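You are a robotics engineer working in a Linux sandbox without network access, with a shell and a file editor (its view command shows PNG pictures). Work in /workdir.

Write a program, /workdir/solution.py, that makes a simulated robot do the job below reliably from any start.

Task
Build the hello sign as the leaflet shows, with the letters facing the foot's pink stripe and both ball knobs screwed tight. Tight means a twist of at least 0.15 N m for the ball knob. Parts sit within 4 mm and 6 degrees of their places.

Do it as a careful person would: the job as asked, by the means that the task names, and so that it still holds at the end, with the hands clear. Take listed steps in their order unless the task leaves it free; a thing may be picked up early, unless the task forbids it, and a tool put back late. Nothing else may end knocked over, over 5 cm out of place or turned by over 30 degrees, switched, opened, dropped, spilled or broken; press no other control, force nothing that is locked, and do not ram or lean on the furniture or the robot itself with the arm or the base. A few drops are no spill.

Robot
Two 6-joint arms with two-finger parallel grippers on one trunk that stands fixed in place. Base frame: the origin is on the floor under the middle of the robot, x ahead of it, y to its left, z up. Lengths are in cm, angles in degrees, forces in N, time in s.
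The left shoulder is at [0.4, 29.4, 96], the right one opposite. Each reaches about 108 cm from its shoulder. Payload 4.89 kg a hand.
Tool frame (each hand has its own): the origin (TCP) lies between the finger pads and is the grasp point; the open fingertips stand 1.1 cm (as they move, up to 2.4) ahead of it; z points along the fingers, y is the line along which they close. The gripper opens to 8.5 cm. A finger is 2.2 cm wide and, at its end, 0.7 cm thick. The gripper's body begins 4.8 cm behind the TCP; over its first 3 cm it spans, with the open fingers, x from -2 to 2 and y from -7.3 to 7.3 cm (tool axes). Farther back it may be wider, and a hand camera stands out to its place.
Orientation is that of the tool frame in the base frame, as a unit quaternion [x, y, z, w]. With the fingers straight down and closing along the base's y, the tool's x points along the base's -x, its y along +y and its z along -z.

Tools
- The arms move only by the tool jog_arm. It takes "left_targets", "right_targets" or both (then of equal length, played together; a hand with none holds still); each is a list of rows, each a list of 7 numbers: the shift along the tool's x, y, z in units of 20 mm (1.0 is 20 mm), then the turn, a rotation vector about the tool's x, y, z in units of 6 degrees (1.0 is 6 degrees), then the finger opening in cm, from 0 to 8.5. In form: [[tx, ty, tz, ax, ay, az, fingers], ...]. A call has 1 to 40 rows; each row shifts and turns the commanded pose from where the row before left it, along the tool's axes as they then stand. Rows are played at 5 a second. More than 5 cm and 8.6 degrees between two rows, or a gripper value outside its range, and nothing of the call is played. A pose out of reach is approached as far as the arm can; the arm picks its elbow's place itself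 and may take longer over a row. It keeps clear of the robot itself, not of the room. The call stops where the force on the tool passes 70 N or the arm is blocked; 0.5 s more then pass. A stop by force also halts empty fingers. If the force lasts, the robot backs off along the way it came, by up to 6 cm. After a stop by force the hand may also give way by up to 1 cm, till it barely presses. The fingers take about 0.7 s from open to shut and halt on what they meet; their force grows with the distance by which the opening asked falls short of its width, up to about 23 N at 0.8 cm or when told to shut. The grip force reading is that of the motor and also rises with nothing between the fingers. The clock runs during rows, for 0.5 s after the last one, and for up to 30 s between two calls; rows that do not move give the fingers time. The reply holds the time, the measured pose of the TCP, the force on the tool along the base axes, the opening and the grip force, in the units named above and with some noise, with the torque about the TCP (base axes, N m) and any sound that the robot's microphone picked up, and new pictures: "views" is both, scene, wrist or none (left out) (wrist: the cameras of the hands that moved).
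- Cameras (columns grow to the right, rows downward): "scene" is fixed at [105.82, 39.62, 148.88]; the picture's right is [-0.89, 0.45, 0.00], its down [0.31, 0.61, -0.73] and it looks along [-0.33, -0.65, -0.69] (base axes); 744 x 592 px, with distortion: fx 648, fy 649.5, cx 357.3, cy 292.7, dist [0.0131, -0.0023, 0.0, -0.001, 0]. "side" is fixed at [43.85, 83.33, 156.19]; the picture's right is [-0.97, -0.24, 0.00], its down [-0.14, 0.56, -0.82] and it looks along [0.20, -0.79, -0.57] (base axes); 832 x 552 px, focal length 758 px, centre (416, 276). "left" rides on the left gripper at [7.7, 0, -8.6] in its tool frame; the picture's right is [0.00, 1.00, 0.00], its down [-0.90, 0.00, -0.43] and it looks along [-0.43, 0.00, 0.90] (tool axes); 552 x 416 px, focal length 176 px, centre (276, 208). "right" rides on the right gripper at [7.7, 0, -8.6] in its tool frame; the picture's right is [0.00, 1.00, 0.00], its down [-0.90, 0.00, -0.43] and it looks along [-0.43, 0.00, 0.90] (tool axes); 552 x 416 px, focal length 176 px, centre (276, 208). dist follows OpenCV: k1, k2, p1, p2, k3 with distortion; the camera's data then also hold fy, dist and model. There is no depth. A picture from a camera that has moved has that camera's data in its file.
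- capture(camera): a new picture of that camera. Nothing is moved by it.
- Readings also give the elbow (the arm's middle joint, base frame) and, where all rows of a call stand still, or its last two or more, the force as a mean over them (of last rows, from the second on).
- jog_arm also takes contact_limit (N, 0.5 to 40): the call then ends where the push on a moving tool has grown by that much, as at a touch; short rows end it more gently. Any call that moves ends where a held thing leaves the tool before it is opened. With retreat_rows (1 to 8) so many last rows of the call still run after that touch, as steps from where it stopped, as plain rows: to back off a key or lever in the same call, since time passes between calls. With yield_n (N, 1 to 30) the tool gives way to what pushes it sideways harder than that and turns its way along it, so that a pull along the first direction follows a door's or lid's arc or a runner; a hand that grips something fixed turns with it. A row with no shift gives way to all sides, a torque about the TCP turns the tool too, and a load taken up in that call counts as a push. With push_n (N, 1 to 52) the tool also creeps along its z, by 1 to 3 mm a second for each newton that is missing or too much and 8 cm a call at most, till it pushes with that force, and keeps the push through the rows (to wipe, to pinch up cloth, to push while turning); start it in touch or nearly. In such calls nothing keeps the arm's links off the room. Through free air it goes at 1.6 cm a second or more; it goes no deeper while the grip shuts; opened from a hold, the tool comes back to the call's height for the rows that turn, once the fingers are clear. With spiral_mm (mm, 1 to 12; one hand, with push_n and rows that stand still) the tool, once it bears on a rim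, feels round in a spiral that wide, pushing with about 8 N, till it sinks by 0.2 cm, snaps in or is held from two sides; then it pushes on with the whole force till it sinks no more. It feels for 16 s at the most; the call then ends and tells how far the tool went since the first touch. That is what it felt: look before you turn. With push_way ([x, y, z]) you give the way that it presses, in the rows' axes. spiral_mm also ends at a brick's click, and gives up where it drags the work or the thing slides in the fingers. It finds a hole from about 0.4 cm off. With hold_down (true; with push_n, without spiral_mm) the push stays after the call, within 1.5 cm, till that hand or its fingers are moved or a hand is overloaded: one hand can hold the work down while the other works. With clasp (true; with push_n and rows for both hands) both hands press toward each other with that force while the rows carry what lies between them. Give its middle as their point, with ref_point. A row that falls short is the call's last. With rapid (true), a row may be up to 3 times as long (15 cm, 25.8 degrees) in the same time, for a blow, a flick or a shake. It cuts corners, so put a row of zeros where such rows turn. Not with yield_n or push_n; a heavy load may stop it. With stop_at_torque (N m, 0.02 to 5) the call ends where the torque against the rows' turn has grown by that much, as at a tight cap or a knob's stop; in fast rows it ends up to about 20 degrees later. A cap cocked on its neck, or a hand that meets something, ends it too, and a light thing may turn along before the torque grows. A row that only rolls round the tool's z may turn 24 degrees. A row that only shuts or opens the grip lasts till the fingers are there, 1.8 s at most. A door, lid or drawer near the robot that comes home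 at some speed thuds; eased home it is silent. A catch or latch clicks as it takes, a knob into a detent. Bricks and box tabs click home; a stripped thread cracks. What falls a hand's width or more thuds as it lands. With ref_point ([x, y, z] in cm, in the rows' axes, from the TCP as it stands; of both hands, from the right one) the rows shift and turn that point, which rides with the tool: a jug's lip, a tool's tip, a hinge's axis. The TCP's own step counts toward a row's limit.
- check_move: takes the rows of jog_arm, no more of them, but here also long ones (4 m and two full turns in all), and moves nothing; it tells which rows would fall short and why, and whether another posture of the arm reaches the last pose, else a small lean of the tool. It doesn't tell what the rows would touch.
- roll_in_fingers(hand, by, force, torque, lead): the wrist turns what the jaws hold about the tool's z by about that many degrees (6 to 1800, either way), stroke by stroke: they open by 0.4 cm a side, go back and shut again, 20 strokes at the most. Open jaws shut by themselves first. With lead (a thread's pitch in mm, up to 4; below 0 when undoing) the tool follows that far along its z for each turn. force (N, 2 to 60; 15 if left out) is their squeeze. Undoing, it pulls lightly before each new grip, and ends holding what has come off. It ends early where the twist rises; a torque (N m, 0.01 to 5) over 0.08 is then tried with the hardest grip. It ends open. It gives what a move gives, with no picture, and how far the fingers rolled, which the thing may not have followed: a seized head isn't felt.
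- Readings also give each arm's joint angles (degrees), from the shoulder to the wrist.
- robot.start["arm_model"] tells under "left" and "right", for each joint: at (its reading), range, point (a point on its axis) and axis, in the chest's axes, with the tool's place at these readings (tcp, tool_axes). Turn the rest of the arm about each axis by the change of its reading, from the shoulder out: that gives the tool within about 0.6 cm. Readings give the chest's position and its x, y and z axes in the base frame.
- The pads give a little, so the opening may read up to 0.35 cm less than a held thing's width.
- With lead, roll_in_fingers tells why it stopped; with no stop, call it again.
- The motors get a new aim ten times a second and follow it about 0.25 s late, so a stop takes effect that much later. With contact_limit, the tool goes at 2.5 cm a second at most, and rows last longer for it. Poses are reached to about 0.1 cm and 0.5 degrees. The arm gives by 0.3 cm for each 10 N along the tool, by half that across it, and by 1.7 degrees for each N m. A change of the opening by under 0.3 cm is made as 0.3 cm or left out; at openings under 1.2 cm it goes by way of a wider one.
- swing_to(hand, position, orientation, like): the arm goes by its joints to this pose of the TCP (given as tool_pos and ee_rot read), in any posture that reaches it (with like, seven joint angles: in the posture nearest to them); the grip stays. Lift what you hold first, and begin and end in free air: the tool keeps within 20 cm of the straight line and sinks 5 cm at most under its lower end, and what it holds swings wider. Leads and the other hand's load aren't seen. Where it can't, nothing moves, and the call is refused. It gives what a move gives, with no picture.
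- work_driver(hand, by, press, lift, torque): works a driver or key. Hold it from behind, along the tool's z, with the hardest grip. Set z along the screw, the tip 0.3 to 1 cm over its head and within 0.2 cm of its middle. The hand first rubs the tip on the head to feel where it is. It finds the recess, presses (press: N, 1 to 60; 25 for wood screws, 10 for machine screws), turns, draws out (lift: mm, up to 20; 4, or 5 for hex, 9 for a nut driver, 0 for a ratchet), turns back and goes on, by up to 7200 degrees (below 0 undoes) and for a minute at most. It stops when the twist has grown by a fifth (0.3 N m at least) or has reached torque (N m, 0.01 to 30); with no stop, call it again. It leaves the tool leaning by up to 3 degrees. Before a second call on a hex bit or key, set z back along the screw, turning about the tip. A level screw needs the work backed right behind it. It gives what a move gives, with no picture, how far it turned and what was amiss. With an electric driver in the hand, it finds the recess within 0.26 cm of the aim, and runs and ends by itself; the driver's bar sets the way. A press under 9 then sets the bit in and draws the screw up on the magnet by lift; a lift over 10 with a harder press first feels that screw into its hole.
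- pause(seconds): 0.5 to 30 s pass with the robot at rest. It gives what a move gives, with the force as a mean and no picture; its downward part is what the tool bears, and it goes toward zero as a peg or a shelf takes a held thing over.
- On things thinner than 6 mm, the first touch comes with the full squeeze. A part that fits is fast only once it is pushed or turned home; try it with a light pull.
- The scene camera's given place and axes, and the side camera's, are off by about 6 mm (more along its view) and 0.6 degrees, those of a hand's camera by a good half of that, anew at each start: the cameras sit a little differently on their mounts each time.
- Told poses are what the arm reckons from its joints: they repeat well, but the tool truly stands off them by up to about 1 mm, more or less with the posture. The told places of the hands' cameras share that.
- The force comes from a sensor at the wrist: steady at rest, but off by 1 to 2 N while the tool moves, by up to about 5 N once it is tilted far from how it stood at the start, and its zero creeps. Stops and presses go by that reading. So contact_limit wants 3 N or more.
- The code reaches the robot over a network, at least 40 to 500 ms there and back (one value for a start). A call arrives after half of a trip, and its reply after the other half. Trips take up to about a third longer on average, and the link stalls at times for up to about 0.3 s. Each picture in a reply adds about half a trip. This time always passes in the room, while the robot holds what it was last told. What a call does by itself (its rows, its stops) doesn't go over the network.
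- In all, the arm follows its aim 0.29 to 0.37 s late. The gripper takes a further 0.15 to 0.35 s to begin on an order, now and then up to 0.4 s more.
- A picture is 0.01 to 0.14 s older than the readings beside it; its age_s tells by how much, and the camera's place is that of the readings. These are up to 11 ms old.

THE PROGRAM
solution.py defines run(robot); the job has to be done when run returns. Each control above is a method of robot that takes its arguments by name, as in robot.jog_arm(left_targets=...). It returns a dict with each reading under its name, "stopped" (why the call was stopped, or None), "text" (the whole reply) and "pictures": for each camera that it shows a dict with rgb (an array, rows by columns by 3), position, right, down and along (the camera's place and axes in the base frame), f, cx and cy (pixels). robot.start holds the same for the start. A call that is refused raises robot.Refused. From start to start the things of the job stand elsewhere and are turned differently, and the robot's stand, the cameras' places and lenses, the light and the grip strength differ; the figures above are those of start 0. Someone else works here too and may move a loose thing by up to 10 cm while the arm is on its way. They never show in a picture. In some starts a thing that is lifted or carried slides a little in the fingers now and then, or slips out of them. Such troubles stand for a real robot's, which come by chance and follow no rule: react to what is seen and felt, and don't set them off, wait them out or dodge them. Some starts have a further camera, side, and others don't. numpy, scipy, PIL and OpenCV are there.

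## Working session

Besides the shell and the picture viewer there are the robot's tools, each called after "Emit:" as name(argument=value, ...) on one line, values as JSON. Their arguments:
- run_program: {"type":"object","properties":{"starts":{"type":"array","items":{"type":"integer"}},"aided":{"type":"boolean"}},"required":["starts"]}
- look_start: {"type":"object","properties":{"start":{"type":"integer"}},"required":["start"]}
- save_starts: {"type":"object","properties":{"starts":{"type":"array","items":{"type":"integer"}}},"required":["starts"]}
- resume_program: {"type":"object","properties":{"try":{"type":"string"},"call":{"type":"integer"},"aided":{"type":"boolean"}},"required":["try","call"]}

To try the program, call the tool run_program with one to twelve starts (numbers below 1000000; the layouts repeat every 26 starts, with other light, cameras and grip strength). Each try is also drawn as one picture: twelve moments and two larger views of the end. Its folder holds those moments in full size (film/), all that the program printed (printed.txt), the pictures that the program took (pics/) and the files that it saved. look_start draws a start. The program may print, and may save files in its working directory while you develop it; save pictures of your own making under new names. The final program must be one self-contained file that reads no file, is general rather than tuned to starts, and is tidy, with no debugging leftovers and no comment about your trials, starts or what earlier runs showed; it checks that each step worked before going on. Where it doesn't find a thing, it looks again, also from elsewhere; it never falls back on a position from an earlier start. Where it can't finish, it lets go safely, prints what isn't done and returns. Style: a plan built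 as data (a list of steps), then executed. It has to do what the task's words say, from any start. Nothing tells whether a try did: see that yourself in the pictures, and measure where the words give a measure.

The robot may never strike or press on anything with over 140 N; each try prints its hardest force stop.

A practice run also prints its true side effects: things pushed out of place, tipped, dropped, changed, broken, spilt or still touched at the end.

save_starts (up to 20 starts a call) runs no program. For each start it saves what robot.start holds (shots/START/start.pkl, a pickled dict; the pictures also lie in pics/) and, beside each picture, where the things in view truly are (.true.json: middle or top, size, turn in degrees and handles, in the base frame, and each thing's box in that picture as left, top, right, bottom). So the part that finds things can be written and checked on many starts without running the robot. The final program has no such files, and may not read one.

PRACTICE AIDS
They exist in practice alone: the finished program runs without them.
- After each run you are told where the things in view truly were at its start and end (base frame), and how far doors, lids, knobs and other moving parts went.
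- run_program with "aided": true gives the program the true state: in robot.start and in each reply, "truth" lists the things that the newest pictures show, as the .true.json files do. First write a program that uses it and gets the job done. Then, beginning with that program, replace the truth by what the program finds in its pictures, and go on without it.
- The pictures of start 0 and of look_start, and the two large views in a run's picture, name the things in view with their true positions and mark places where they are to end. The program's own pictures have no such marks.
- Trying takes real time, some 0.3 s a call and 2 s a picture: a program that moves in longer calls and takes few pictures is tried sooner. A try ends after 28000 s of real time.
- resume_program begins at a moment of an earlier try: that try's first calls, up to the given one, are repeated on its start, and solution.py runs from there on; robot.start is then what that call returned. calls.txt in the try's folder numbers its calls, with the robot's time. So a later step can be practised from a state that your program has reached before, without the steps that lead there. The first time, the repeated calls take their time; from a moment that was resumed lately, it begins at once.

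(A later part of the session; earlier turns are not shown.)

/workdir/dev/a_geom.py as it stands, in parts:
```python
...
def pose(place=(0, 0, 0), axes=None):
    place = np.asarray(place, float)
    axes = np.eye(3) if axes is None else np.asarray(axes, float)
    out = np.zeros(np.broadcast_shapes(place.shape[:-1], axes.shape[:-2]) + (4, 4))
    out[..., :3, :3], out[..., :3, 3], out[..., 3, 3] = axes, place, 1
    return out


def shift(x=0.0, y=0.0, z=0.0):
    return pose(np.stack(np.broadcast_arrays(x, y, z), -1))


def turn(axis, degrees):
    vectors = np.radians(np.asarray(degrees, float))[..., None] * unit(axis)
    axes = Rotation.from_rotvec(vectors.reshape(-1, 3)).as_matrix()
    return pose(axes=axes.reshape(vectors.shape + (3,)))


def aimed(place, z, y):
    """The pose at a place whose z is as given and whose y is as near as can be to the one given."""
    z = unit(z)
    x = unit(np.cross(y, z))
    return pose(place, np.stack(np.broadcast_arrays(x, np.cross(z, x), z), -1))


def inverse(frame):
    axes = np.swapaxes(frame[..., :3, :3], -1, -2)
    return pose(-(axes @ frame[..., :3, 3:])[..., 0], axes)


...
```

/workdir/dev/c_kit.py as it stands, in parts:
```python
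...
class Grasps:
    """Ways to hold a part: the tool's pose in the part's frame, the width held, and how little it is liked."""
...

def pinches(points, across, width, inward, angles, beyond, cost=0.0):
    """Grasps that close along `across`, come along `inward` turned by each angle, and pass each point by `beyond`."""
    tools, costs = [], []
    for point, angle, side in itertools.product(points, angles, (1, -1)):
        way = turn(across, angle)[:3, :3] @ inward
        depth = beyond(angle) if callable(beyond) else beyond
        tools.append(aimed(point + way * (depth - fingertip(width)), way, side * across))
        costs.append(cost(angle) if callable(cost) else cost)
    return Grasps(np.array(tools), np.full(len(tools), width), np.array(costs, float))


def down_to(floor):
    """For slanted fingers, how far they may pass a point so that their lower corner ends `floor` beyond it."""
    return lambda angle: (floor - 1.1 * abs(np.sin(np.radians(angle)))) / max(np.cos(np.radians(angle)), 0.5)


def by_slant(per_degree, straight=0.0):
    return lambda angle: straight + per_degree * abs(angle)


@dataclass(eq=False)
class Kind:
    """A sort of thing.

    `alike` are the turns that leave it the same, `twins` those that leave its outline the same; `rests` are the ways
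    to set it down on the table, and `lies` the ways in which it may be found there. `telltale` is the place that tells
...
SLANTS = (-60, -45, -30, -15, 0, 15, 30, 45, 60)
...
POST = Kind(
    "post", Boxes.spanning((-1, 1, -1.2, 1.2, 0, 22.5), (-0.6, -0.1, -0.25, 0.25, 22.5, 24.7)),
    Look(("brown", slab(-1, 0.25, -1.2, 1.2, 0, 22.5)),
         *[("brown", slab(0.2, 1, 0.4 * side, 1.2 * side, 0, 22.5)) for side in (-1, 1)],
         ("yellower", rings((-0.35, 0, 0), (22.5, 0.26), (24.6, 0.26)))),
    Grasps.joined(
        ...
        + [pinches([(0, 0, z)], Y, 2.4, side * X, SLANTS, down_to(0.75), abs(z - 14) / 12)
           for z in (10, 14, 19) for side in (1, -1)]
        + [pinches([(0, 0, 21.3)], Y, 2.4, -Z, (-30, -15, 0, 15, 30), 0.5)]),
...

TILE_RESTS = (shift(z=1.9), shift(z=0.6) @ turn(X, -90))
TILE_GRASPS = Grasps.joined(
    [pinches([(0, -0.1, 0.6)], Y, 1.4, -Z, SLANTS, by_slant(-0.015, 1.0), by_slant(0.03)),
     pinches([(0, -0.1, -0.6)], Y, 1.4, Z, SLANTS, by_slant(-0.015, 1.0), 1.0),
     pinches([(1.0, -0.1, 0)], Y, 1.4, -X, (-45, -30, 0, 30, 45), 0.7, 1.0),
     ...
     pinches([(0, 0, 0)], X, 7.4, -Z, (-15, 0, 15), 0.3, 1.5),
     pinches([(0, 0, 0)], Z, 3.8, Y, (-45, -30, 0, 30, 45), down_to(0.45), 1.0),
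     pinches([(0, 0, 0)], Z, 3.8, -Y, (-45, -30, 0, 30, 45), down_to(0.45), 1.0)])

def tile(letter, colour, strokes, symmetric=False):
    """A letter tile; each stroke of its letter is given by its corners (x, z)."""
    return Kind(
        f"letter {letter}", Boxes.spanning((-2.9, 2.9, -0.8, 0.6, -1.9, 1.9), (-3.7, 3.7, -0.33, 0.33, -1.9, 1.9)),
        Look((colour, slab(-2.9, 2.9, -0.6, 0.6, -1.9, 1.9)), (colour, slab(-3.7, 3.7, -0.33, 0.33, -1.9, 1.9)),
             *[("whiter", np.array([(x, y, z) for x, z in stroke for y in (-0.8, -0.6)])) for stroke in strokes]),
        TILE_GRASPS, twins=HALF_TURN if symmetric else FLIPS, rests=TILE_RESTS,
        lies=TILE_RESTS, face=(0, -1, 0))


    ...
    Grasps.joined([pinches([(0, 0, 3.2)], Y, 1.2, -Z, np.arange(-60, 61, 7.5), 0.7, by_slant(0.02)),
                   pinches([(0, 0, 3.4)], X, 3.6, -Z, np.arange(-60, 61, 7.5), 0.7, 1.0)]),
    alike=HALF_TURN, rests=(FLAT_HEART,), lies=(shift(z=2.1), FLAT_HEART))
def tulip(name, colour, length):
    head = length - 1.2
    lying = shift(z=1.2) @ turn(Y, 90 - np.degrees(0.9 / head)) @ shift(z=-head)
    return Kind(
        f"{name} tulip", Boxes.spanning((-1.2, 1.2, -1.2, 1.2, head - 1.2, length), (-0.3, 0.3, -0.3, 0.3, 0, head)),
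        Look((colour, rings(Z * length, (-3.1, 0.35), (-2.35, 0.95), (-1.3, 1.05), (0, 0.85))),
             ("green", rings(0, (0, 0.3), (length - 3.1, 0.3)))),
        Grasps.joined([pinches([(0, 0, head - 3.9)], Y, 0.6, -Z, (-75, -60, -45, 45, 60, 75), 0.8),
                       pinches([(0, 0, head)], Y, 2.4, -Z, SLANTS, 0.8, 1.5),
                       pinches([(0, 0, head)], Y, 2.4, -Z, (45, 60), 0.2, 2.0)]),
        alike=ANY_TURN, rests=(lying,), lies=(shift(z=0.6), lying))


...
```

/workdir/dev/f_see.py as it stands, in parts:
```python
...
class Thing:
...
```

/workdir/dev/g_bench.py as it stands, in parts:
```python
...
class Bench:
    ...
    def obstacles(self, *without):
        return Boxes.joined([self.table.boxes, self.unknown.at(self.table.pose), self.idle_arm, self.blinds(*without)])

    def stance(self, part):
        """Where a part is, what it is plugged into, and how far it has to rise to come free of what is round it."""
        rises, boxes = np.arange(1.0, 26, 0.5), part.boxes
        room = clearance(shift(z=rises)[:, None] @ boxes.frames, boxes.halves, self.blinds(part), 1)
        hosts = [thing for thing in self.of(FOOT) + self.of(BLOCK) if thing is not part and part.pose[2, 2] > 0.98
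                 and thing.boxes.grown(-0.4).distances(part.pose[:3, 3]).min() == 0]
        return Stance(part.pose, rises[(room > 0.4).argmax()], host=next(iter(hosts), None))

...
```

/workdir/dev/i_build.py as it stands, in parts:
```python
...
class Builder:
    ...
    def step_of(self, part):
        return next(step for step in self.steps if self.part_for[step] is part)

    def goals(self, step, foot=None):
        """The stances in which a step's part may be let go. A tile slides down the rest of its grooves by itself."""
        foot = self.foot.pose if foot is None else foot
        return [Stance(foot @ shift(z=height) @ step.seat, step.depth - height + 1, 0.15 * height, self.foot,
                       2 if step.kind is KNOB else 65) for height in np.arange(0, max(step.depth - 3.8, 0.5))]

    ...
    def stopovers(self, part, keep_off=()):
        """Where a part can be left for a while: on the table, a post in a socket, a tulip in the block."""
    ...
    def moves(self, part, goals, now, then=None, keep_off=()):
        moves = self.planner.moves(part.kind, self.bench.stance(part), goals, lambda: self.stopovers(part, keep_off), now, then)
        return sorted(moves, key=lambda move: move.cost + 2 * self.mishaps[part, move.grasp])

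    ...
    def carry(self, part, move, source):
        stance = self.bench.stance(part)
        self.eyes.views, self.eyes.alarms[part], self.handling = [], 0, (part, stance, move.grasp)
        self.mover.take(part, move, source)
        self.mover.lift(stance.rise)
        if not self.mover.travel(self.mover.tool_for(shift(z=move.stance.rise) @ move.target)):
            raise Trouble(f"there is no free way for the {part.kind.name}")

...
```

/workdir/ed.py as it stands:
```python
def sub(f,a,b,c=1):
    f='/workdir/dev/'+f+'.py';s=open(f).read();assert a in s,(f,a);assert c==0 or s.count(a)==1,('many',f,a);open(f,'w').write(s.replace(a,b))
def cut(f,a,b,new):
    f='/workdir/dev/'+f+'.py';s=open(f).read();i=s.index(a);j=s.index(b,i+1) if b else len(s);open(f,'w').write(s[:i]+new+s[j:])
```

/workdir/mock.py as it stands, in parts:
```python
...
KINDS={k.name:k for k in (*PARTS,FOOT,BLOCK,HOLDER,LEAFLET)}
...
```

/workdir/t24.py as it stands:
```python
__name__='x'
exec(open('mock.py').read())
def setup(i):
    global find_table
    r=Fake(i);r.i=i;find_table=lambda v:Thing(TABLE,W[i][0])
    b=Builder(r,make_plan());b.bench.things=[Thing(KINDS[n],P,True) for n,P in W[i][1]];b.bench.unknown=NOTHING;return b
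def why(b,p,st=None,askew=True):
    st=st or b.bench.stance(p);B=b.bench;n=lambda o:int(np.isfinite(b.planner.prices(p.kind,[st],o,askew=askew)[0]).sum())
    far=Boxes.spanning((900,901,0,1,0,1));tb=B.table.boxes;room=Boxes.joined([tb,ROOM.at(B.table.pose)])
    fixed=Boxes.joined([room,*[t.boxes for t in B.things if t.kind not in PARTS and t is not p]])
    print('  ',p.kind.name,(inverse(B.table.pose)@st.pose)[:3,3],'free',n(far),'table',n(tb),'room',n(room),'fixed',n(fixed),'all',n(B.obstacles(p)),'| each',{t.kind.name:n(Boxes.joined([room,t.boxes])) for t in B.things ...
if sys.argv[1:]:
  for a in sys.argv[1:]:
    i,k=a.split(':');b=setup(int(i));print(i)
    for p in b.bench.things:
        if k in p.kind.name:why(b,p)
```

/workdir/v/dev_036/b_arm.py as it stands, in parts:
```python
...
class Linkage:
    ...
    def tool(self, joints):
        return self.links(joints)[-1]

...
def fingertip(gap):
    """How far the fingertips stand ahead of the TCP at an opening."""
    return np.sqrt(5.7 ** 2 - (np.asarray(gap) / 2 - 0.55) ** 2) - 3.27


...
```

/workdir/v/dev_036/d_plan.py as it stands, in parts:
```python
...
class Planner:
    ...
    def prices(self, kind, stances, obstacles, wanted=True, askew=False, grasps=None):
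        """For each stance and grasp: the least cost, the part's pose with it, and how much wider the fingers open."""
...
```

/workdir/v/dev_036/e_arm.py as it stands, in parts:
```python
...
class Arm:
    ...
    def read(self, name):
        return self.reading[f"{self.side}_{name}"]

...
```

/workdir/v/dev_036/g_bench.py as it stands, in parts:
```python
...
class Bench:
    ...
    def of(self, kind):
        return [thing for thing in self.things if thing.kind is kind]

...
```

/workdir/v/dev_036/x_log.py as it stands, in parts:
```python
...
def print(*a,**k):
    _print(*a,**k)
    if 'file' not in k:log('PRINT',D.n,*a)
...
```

View /workdir/v/plans.png

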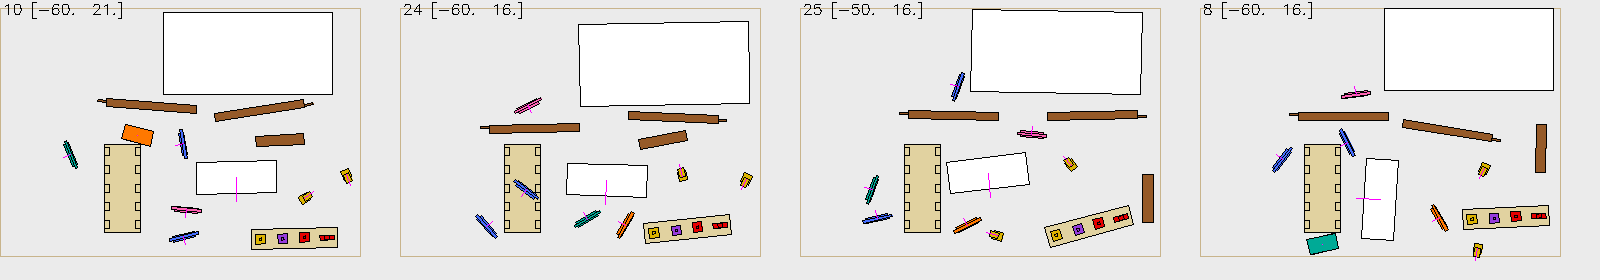

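```bash
cd /workdir; python3 t24.py 10:post 24:post 25:rail 8:post 4:post 7:post 14:post
```

```text
10
   post [36.74 40.88  1.2 ] free 48 table 24 room 24 fixed 24 all 14 | each {'letter L': 16}
   post [34.57 36.2   1.2 ] free 96 table 59 room 39 fixed 39 all 36 | each {}
24
   post [32.12 45.15  1.2 ] free 60 table 35 room 35 fixed 27 all 23 | each {}
   post [35.03 32.94  1.2 ] free 97 table 61 room 30 fixed 30 all 22 | each {}
25
   rail [14.3  3.   0.6] free 70 table 70 room 4 fixed 0 all 0 | each {'heart': 0, 'tulip block': 0, 'red tulip': 2, 'purple tulip': 2}
8
   post [35.   42.85  1.2 ] free 48 table 24 room 24 fixed 24 all 10 | each {'letter L': 14}
   post [33.03 39.2   1.2 ] free 88 table 56 room 35 fixed 35 all 35 | each {}
4
   post [35.68 43.35  1.2 ] free 36 table 17 room 17 fixed 15 all 12 | each {}
   post [34.38 29.65  1.2 ] free 99 table 63 room 27 fixed 27 all 26 | each {}
7
   post [33.19 36.32  1.2 ] free 90 table 56 room 56 fixed 8 all 8 | each {'foot': 15}
   post [34.53 31.94  1.2 ] free 101 table 64 room 34 fixed 33 all 31 | each {}
14
   post [36.46 39.38  1.2 ] free 56 table 30 room 30 fixed 30 all 18 | each {}
   post [34.33 36.04  1.2 ] free 96 table 60 room 33 fixed 33 all 33 | each {}
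```

```bash
cd /workdir; cat > t51.py <<'E'
import sys;argv=sys.argv[1:];sys.argv=sys.argv[:1]
exec(open('t24.py').read())
G=POST.grasps
def desc(g):
    T=G.tools[g];return f"g{g} w{G.widths[g]} z{T[2,3]:.0f} dir{T[:3,2].round(1)}"
for i in map(int,argv):
    b=setup(i);steps=[s for s in b.steps if s.kind is POST]
    for p in b.bench.of(POST):
        ob=b.bench.obstacles(p);print(i,(inverse(b.bench.table.pose)@p.pose)[:3,3],'up',p.pose[2,:3].round(1))
        tk,_,wd=b.planner.prices(POST,[b.bench.stance(p)],ob,askew=True);tk=tk[0];st=b.stopovers(p);se=b.planner.prices(POST,st,ob)[0];host=np.array([s.host is not None for s in st])
        print('  goals',[int(np.isfinite(b.planner.prices(POST,b.goals(s),ob)[0]).sum()) for s in steps],'moves',[len(b.moves(p,b.goals(s),ob)) for s in steps],'hosts',np.isfinite(se[host]).sum(1))
        for g in np.flatnonzero(np.isfinite(tk))[::3]:print('    ',desc(g),'%.1f'%tk[g],wd[0,g],'set',np.isfinite(se[~host,g]).sum(),np.isfinite(se[host,g]).sum())
E
python3 t51.py 10 24
```

```text
10 [36.74 40.88  1.2 ] up [0. 1. 0.]
  goals [26, 21] moves [0, 0] hosts [30 30 22 20]
     g19 w2.0 z6 dir[ 0. -1.  0.] 4.5 0.5 set 5 0
     g42 w2.0 z9 dir[ 0.  -0.9  0.5] 4.6 0.3 set 3 0
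     g45 w2.0 z10 dir[ 0. -1.  0.] 5.3 0.5 set 2 0
     g67 w2.0 z13 dir[ 0.  -0.9  0.5] 4.8 0.5 set 2 0
     g92 w2.0 z16 dir[ 0.  -0.9  0.5] 5.3 0.5 set 1 0
10 [34.57 36.2   1.2 ] up [0. 1. 0.]
  goals [26, 21] moves [1, 9] hosts [30 30 22 20]
     g14 w2.0 z4 dir[ 0.  -0.7  0.7] 4.7 0.3 set 2 0
     g17 w2.0 z6 dir[ 0.  -1.   0.3] 3.4 0.3 set 6 0
     g20 w2.0 z6 dir[ 0. -1.  0.] 3.3 0.3 set 3 0
     g39 w2.0 z8 dir[ 0.  -0.7  0.7] 4.6 0.3 set 2 0
     g42 w2.0 z9 dir[ 0.  -0.9  0.5] 3.7 0.3 set 2 0
     g45 w2.0 z10 dir[ 0. -1.  0.] 3.3 0.3 set 3 0
     g48 w2.0 z10 dir[ 0.  -1.  -0.3] 3.4 0.3 set 3 0
     g67 w2.0 z13 dir[ 0.  -0.9  0.5] 3.7 0.3 set 1 0
     g70 w2.0 z14 dir[ 0. -1.  0.] 3.3 0.3 set 1 0
     g93 w2.0 z16 dir[ 0.  -0.9  0.5] 3.7 0.3 set 1 0
     g96 w2.0 z17 dir[ 0. -1.  0.] 3.3 0.3 set 1 0
     g121 w2.0 z19 dir[ 0.  -0.9  0.5] 3.7 0.3 set 1 0
24 [32.12 45.15  1.2 ] up [0. 1. 0.]
  goals [36, 24] moves [0, 0] hosts [40 37 27 27]
     g15 w2.0 z5 dir[ 0.  -0.9  0.5] 3.7 0.3 set 6 0
     g18 w2.0 z6 dir[ 0.  -1.   0.3] 3.4 0.3 set 6 0
     g21 w2.0 z6 dir[ 0.  -1.  -0.3] 4.9 0.5 set 1 0
     g42 w2.0 z9 dir[ 0.  -0.9  0.5] 3.7 0.3 set 4 0
     g45 w2.0 z10 dir[ 0. -1.  0.] 4.3 0.5 set 0 0
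     g69 w2.0 z14 dir[ 0.  -1.   0.3] 4.3 0.5 set 2 0
     g91 w2.0 z15 dir[ 0.  -0.7  0.7] 4.8 0.3 set 2 0
     g94 w2.0 z17 dir[ 0.  -1.   0.3] 4.7 0.5 set 1 0
24 [35.03 32.94  1.2 ] up [0. 1. 0.]
  goals [36, 24] moves [0, 0] hosts [40 37 27 27]
     g15 w2.0 z5 dir[ 0.  -0.9  0.5] 4.5 0.3 set 2 0
     g18 w2.0 z6 dir[ 0.  -1.   0.3] 3.4 0.3 set 3 0
     g21 w2.0 z6 dir[ 0.  -1.  -0.3] 3.2 0.2 set 1 0
     g42 w2.0 z9 dir[ 0.  -0.9  0.5] 4.0 0.3 set 2 0
     g45 w2.0 z10 dir[ 0. -1.  0.] 3.2 0.2 set 0 0
     g93 w2.0 z16 dir[ 0.  -0.9  0.5] 3.7 0.3 set 1 0
     g120 w2.0 z19 dir[ 0.  -0.9  0.5] 3.7 0.3 set 1 0
     g123 w2.0 z20 dir[ 0.  -1.   0.3] 3.2 0.2 set 0 0
```

```bash
cd /workdir; sleep 500; cat v/o1.txt v/o2.txt | cut -c1-250
```

```text
   0 letter O [12. 38.  1.] up [-0.  1.  0.]
   0 letter L [13. 36.  1.] up [-0.  1.  0.]
   0 letter L [10. 33.  1.] up [-0.  1.  0.]
   0 letter L [32. 29.  1.] up [ 0.  1. -0.]
   0 letter E [21. 38.  1.] up [ 0.  1. -0.]
   0 letter E [18. 30.  1.] up [-0.  1.  0.]
   0 letter H [14. 69.  1.] up [-0.  1.  0.]
   0 rail [27. 37.  1.] up [0. 1. 0.]
   0 rail [11. 53.  1.] up [0. 0. 1.]
   0 red tulip [22. 26.  1.] up [-1.  0.  0.]
   0 purple tulip [ 9. 32.  1.] up [-1.  0.  0.]
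   0 heart [13. 24.  1.] up [0. 1. 0.]
   0 heart [15. 37.  1.] up [0. 1. 0.]
   0 yellow tulip [16. 40.  1.] up [-1.  0.  0.]
   0 red tulip [12. 37.  1.] up [-1.  0.  0.]
   0 purple tulip [22. 19.  1.] up [-1.  0.  0.]
   0 purple tulip [38. 34.  1.] up [-1.  0.  0.]
   0 purple tulip [13. 18.  1.] up [-1.  0.  0.]
0 70s {'ok': 26, 'clear': 1, 'STUCK': 18, 'OFF': 1}
   1 post [38. 18.  1.] up [-1.  0. -0.]
   1 letter L [29. 51.  1.] up [ 0. -1. -0.]
   1 letter L [20. 69.  1.] up [ 0.  1. -0.]
   1 letter E [11. 29.  1.] up [-0.  1.  0.]
   1 rail [25. 14.  1.] up [0. 1. 0.]
   1 rail [22. 19.  1.] up [0. 1. 0.]
   1 red tulip [ 4. 28.  1.] up [-1.  0.  0.]
   1 red tulip [ 6. 10.  1.] up [-1.  0.  0.]
   1 heart [22.  5.  1.] up [0. 1. 0.]
   1 heart [8. 8. 1.] up [0. 1. 0.]
   1 red tulip [30. 53.  1.] up [-1.  0.  0.]
   1 red tulip [28. 47.  1.] up [-1.  0.  0.]
1 61s {'ok': 28, 'OFF': 2, 'STUCK': 12, 'clear': 2}
   2 letter O [24. 22.  1.] up [-0.  1.  0.]
   2 letter L [34. 37.  1.] up [ 0.  1. -0.]
   2 letter L [ 9. 35.  1.] up [ 0.  1. -0.]
   2 letter L [15. 42.  1.] up [ 0.  1. -0.]
   2 letter H [ 8. 35.  1.] up [-0.  1.  0.]
   2 red tulip [28. 34.  1.] up [-1.  0.  0.]
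   2 rail [20. 66.  1.] up [0. 1. 0.]
   2 heart [20. 14.  1.] up [0. 1. 0.]
   2 heart [15. 10.  1.] up [0. 1. 0.]
   2 red tulip [22. 25.  1.] up [-1.  0.  0.]
   2 red tulip [25. 26.  1.] up [-1.  0.  0.]
   2 purple tulip [30. 57.  1.] up [-1.  0.  0.]
   2 purple tulip [15. 63.  1.] up [-1.  0.  0.]
2 82s {'ok': 25, 'STUCK': 13, 'clear': 1, 'OFF': 1}
   3 post [34. 23.  1.] up [-1.  0.  0.]
   3 post [31. 21.  1.] up [-1.  0. -0.]
   3 letter O [32. 33.  1.] up [-0.  1.  0.]
   3 letter L [35. 52.  1.] up [ 0.  1. -0.]
   3 letter L [14. 48.  1.] up [-0.  1.  0.]
   3 letter H [21. 50.  1.] up [-0.  1.  0.]
   3 red tulip [20. 13.  1.] up [-1.  0.  0.]
   3 red tulip [25.  4.  1.] up [-1.  0.  0.]
   3 heart [19. 11.  1.] up [0. 1. 0.]
   3 heart [14. 16.  1.] up [0. 1. 0.]
   3 yellow tulip [14. 48.  1.] up [-1.  0.  0.]
   3 red tulip [35. 45.  1.] up [-1.  0.  0.]
   3 red tulip [17. 48.  1.] up [-1.  0.  0.]
   3 purple tulip [ 4. 23.  1.] up [-1.  0.  0.]
   3 purple tulip [14. 23.  1.] up [-1.  0.  0.]
3 76s {'ok': 23, 'OFF': 2, 'STUCK': 15}
   4 post [33. 12.  1.] up [-1.  0.  0.]
   4 post [36. 16.  1.] up [-1.  0. -0.]
   4 post [15. 24.  1.] up [-1.  0.  0.]
   4 post [15. 25.  1.] up [1. 0. 0.]
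   4 letter L [ 9. 71.  1.] up [ 0.  1. -0.]
   4 letter L [33. 37.  1.] up [ 0. -1.  0.]
   4 letter L [22. 23.  1.] up [ 0.  1. -0.]
   4 rail [39. 33.  1.] up [0. 1. 0.]
   4 red tulip [16.  8.  1.] up [-1.  0.  0.]
   4 purple tulip [23. 24.  1.] up [-1.  0.  0.]
   4 heart [22. 27.  1.] up [0. 1. 0.]
   4 heart [26. 17.  1.] up [0. 1. 0.]
   4 yellow tulip [30. 39.  1.] up [-1.  0.  0.]
   4 yellow tulip [ 7. 43.  1.] up [-1.  0.  0.]
   4 red tulip [26. 28.  1.] up [-1.  0.  0.]
   4 purple tulip [26. 20.  1.] up [-1.  0.  0.]
4 76s {'ok': 22, 'OFF': 4, 'STUCK': 16, 'clear': 2}
   5 letter H [34. 34.  1.] up [-0.  1.  0.]
   5 heart [11. 12.  1.] up [0. 1. 0.]
   5 heart [15. 11.  1.] up [0. 1. 0.]
   5 yellow tulip [ 1. 54.  1.] up [-1.  0.  0.]
   5 red tulip [33. 53.  1.] up [-1.  0.  0.]
   5 purple tulip [16.  8.  1.] up [-1.  0.  0.]
5 92s {'ok': 28, 'STUCK': 6, 'clear': 4}
   6 post [53. 43.  1.] up [ 0. -1.  0.]
   6 letter O [36. 35.  1.] up [ 0. -1.  0.]
   6 letter L [34. 26.  1.] up [-0.  1.  0.]
   6 letter L [10. 49.  1.] up [ 0.  1. -0.]
   6 letter E [33. 47.  2.] up [0. 0. 1.]
   6 letter E [33. 57.  1.] up [-0.  1.  0.]
   6 letter E [34. 41.  1.] up [ 0.  1. -0.]
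   6 letter E [32. 47.  1.] up [ 0. -1. -0.]
   6 rail [23. 16.  1.] up [0. 1. 0.]
   6 rail [33. 19.  1.] up [0. 1. 0.]
   6 rail [36. 18.  1.] up [0. 1. 0.]
   6 red tulip [ 2. 12.  1.] up [-1.  0.  0.]
   6 heart [34. 33.  1.] up [0. 1. 0.]
   6 heart [15.  9.  1.] up [0. 1. 0.]
   6 red tulip [27. 21.  1.] up [-1.  0.  0.]
   6 purple tulip [18. 23.  1.] up [-1.  0.  0.]
   6 purple tulip [18. 18.  1.] up [-1.  0.  0.]
6 67s {'ok': 21, 'STUCK': 17, 'clear': 2, 'OFF': 4}
   13 letter O [24. 50.  1.] up [-0.  1.  0.]
   13 letter O [15. 51.  1.] up [-0.  1.  0.]
   13 letter L [27. 42.  1.] up [ 0.  1. -0.]
   13 letter E [28. 38.  1.] up [ 0. -1.  0.]
   13 letter E [29. 69.  1.] up [ 0.  1. -0.]
   13 letter H [31. 50.  1.] up [-0.  1.  0.]
   13 letter H [22. 49.  1.] up [-0.  1.  0.]
   13 knob [51. 32.  1.] up [1. 0. 0.]
   13 red tulip [10. 21.  1.] up [-1.  0.  0.]
   13 heart [16. 16.  1.] up [0. 1. 0.]
   13 heart [14. 10.  1.] up [0. 1. 0.]
   13 yellow tulip [12. 41.  1.] up [-1.  0.  0.]
   13 red tulip [22. 21.  1.] up [-1.  0.  0.]
   13 red tulip [20. 13.  1.] up [-1.  0.  0.]
   13 purple tulip [ 1. 15.  1.] up [-1.  0.  0.]
13 70s {'ok': 26, 'OFF': 4, 'STUCK': 15, 'clear': 1}
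   14 letter H [35. 68.  1.] up [-0.  1.  0.]
   14 letter H [29. 52.  1.] up [-0.  1.  0.]
   14 post [27. 43.  1.] up [-1.  0. -0.]
   14 letter O [27. 38.  1.] up [-0.  1.  0.]
   14 letter O [10. 31.  1.] up [ 0. -1.  0.]
   14 yellow tulip [18. 31.  1.] up [-1.  0.  0.]
   14 yellow tulip [31. 32.  1.] up [-1.  0.  0.]
   14 letter L [17. 25.  1.] up [ 0.  1. -0.]
   14 letter L [17. 25.  1.] up [-0.  1.  0.]
   14 letter L [22. 51.  1.] up [ 0.  1. -0.]
   14 letter E [11. 28.  1.] up [-0.  1.  0.]
   14 letter H [ 9. 33.  1.] up [-0.  1.  0.]
   14 red tulip [16. 12.  1.] up [-1.  0.  0.]
   14 heart [ 0. 33.  1.] up [0. 1. 0.]
   14 heart [20.  7.  1.] up [0. 1. 0.]
   14 yellow tulip [28. 40.  1.] up [-1.  0.  0.]
   14 purple tulip [18. 33.  1.] up [-1.  0.  0.]
   14 purple tulip [17. 31.  1.] up [-1.  0.  0.]
14 100s {'ok': 31, 'STUCK': 18, 'OFF': 8, 'clear': 1}
   15 letter L [31. 34.  1.] up [ 0.  1. -0.]
   15 letter L [28. 30.  1.] up [-0.  1.  0.]
   15 letter L [12. 44.  1.] up [-0.  1.  0.]
   15 knob [45. 55.  1.] up [1. 0. 0.]
   15 red tulip [12. 23.  1.] up [-1.  0.  0.]
   15 heart [15. 41.  1.] up [0. 1. 0.]
   15 heart [11.  8.  1.] up [0. 1. 0.]
   15 yellow tulip [ 6. 31.  1.] up [-1.  0.  0.]
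   15 yellow tulip [11. 48.  1.] up [-1.  0.  0.]
15 67s {'STUCK': 9, 'ok': 32, 'OFF': 1}
   16 letter L [30. 31.  1.] up [ 0.  1. -0.]
   16 letter O [27. 51.  1.] up [-0.  1.  0.]
   16 letter O [26. 18.  1.] up [-0.  1.  0.]
   16 letter L [32. 46.  1.] up [ 0. -1. -0.]
   16 letter L [33. 51.  1.] up [ 0. -1.  0.]
   16 letter H [27. 48.  1.] up [ 0. -1.  0.]
   16 letter H [30. 50.  1.] up [ 0. -1.  0.]
   16 knob [36. 61.  1.] up [1. 0. 0.]
   16 red tulip [22. 24.  1.] up [-1.  0.  0.]
   16 red tulip [20.  8.  1.] up [-1.  0.  0.]
   16 heart [24. 16.  1.] up [0. 1. 0.]
   16 heart [5. 6. 1.] up [0. 1. 0.]
   16 yellow tulip [ 9. 38.  1.] up [-1.  0.  0.]
   16 red tulip [13. 40.  1.] up [-1.  0.  0.]
   16 red tulip [25. 32.  1.] up [-1.  0.  0.]
   16 purple tulip [22. 21.  1.] up [-1.  0.  0.]
16 107s {'ok': 28, 'STUCK': 16, 'OFF': 2, 'clear': 4}
   17 letter O [41. 64.  1.] up [-0.  1.  0.]
   17 post [52. 47.  1.] up [ 1.  0. -0.]
   17 letter L [33. 50.  1.] up [ 0. -1. -0.]
   17 letter H [29. 64.  1.] up [-0.  1.  0.]
   17 red tulip [13. 43.  1.] up [-1.  0.  0.]
   17 heart [13. 33.  1.] up [0. 1. 0.]
   17 heart [33. 27.  1.] up [0. 1. 0.]
   17 yellow tulip [14. 42.  1.] up [-1.  0.  0.]
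   17 red tulip [ 9. 66.  1.] up [-1.  0.  0.]
17 75s {'ok': 32, 'STUCK': 9, 'OFF': 3}
   18 letter O [33. 65.  1.] up [-0.  1.  0.]
   18 letter O [33. 47.  1.] up [-0.  1.  0.]
   18 letter O [35. 25.  1.] up [-0.  1.  0.]
   18 letter H [22. 53.  1.] up [ 0. -1.  0.]
```

```bash
cd /workdir
cat > /tmp/e5.py <<'E'
exec(open('/workdir/ed.py').read())
cut('c_kit','def pinches(','@dataclass(eq=False)\nclass Kind','''def pinches(points, across, width, inward, angles, beyond, cost=0.0):
    """Grasps that close along `across`, come along `inward` turned by each angle, and pass each point by `beyond`."""
    tools, costs = [], []
    for point, angle, side in itertools.product(points, angles, (1, -1)):
        way = turn(across, angle)[:3, :3] @ inward
        depth, aside = beyond(angle) if callable(beyond) else (beyond, 0)
        tools.append(aimed(point + way * (depth - fingertip(width)) + aside * np.cross(across, way), way, side * across))
        costs.append(cost(angle) if callable(cost) else cost)
    return Grasps(np.array(tools), np.full(len(tools), width), np.array(costs, float))


def down_to(floor):
    """How far slanted pads pass a point, and stand aside of it, to cover it best with a corner `floor` beyond it."""
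    def beyond(angle):
        sine, cosine = abs(np.sin(np.radians(angle))), np.cos(np.radians(angle))
        edge = min(1.1, floor / (2 * sine + 1e-9))
        return (floor - edge * sine) / cosine, np.sign(angle) * (1.1 - edge)
    return beyond


def by_slant(per_degree, straight=0.0):
    return lambda angle: straight + per_degree * abs(angle)


''')
sub('c_kit','''    [pinches([(0, -0.1, 0.6)], Y, 1.4, -Z, SLANTS, by_slant(-0.015, 1.0), by_slant(0.03)),
     pinches([(0, -0.1, -0.6)], Y, 1.4, Z, SLANTS, by_slant(-0.015, 1.0), 1.0),''','''    [pinches([(0, -0.1, 0.6)], Y, 1.4, -Z, SLANTS, lambda angle: (1 - 0.015 * abs(angle), 0), by_slant(0.03)),
     pinches([(0, -0.1, -0.6)], Y, 1.4, Z, SLANTS, lambda angle: (1 - 0.015 * abs(angle), 0), 1.0),''')
sub('c_kit','''     pinches([(0, 0, 0)], Z, 3.8, Y, (-45, -30, 0, 30, 45), down_to(0.45), 1.0),
     pinches([(0, 0, 0)], Z, 3.8, -Y, (-45, -30, 0, 30, 45), down_to(0.45), 1.0)])''','''     pinches([(0, 0, 0)], Z, 3.8, Y, SLANTS, down_to(0.45), 1.0),
     pinches([(0, 0, 0)], Z, 3.8, -Y, SLANTS, down_to(0.45), 1.0)])''')
sub('c_kit','TILE_RESTS = (shift(z=1.9), shift(z=0.6) @ turn(X, -90))','TILE_RESTS = (shift(z=1.9), shift(z=0.6) @ turn(X, -90), shift(z=0.75) @ turn(X, 90))')
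sub('c_kit','''rests=TILE_RESTS,
        lies=TILE_RESTS, face''','''rests=TILE_RESTS,
        lies=TILE_RESTS[:2], face''')
sub('c_kit','for z in (10, 14, 19) for side','for z in (6, 10, 14, 19) for side')
sub('c_kit','''                   pinches([(0, 0, 3.4)], X, 3.6, -Z, np.arange(-60, 61, 7.5), 0.7, 1.0)]),''','''                   pinches([(0, 0, 3.4)], X, 3.6, -Z, np.arange(-60, 61, 7.5), 0.7, 1.0),
                   pinches([(0, 0, 3.5)], X, 3.6, Y, SLANTS, down_to(0.5), 2.0),
                   pinches([(0, 0, 2.25)], Z, 4.5, Y, SLANTS, down_to(0.5), 2.0)]),''')
sub('c_kit','''(-75, -60, -45, 45, 60, 75), 0.8),
                       pinches([(0, 0, head)], Y, 2.4, -Z, SLANTS, 0.8, 1.5),
                       pinches([(0, 0, head)], Y, 2.4, -Z, (45, 60), 0.2, 2.0)]),''','''(45, 60, 75), 0.8),
                       pinches([(0, 0, head)], Y, 2.4, -Z, SLANTS[4:], 0.8, 1.5),
                       pinches([(0, 0, head)], Y, 2.4, -X, SLANTS, down_to(0.85), 2.0),
                       pinches([(0, 0, head - 3.9)], Y, 0.6, -X, SLANTS, down_to(0.6), 2.5)]),''')
E
python3 /tmp/e5.py; cat > stuck.py <<'E'
import sys;argv=sys.argv[1:];sys.argv=sys.argv[:1]
exec(open('t24.py').read())
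def load(f):
    i,T,things,k,steps,q=pickle.load(open(f,'rb'));b=setup(i);b.bench.things=[Thing(KINDS[n],P,True,s) for n,P,s in things];todo=list(b.todo);b.todo=[]
    for title,j in steps:
        s=next(s for s in todo if s.title==title);todo.remove(s);b.todo.append(s);b.part_for[s]=b.bench.things[j]
    r=b.arm.robot;h=b.arm.side;T=b.arm.linkage.tool(q);r.r=dict(r.r);r.r.update({h+'_tool_pos':T[:3,3],h+'_ee_rot':Rotation.from_matrix(T[:3,:3]).as_quat(),h+'_joint angles':np.insert(q,2,0)});b.arm.reading=r.r
    return b,b.bench.things[k]
if argv and argv[0]!='-':
  for f in argv:
    b,p=load(f);goals=b.goals(b.step_of(p));t=time.process_time()
    res='ok' if b.moves(p,goals,b.bench.obstacles(p)) else 'STUCK'
    n=lambda o:int(np.isfinite(b.planner.prices(p.kind,[b.bench.stance(p)],o,askew=True)[0]).sum())
    print(f[8:-4],res,p.kind.name,carry(inverse(b.bench.table.pose),[p.middle])[0,:2].round(0),p.pose[2,:3].round(0),'take',n(b.bench.obstacles(p)),'table only',n(b.bench.table.boxes),'%.1fs'%(time.process_time()-t),flush=True)
E
sleep 200; pgrep -f drops.py; ls v/stuck_* | wc -l; grep "s {" v/o1.txt v/o2.txt | tail -3
```

```text
7754
7756
7757
257
v/o2.txt:19 81s {'ok': 30, 'OFF': 3, 'STUCK': 9, 'clear': 2}
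v/o2.txt:20 73s {'clear': 1, 'ok': 27, 'STUCK': 12, 'OFF': 2}
v/o2.txt:21 122s {'ok': 30, 'STUCK': 8, 'clear': 2}
```

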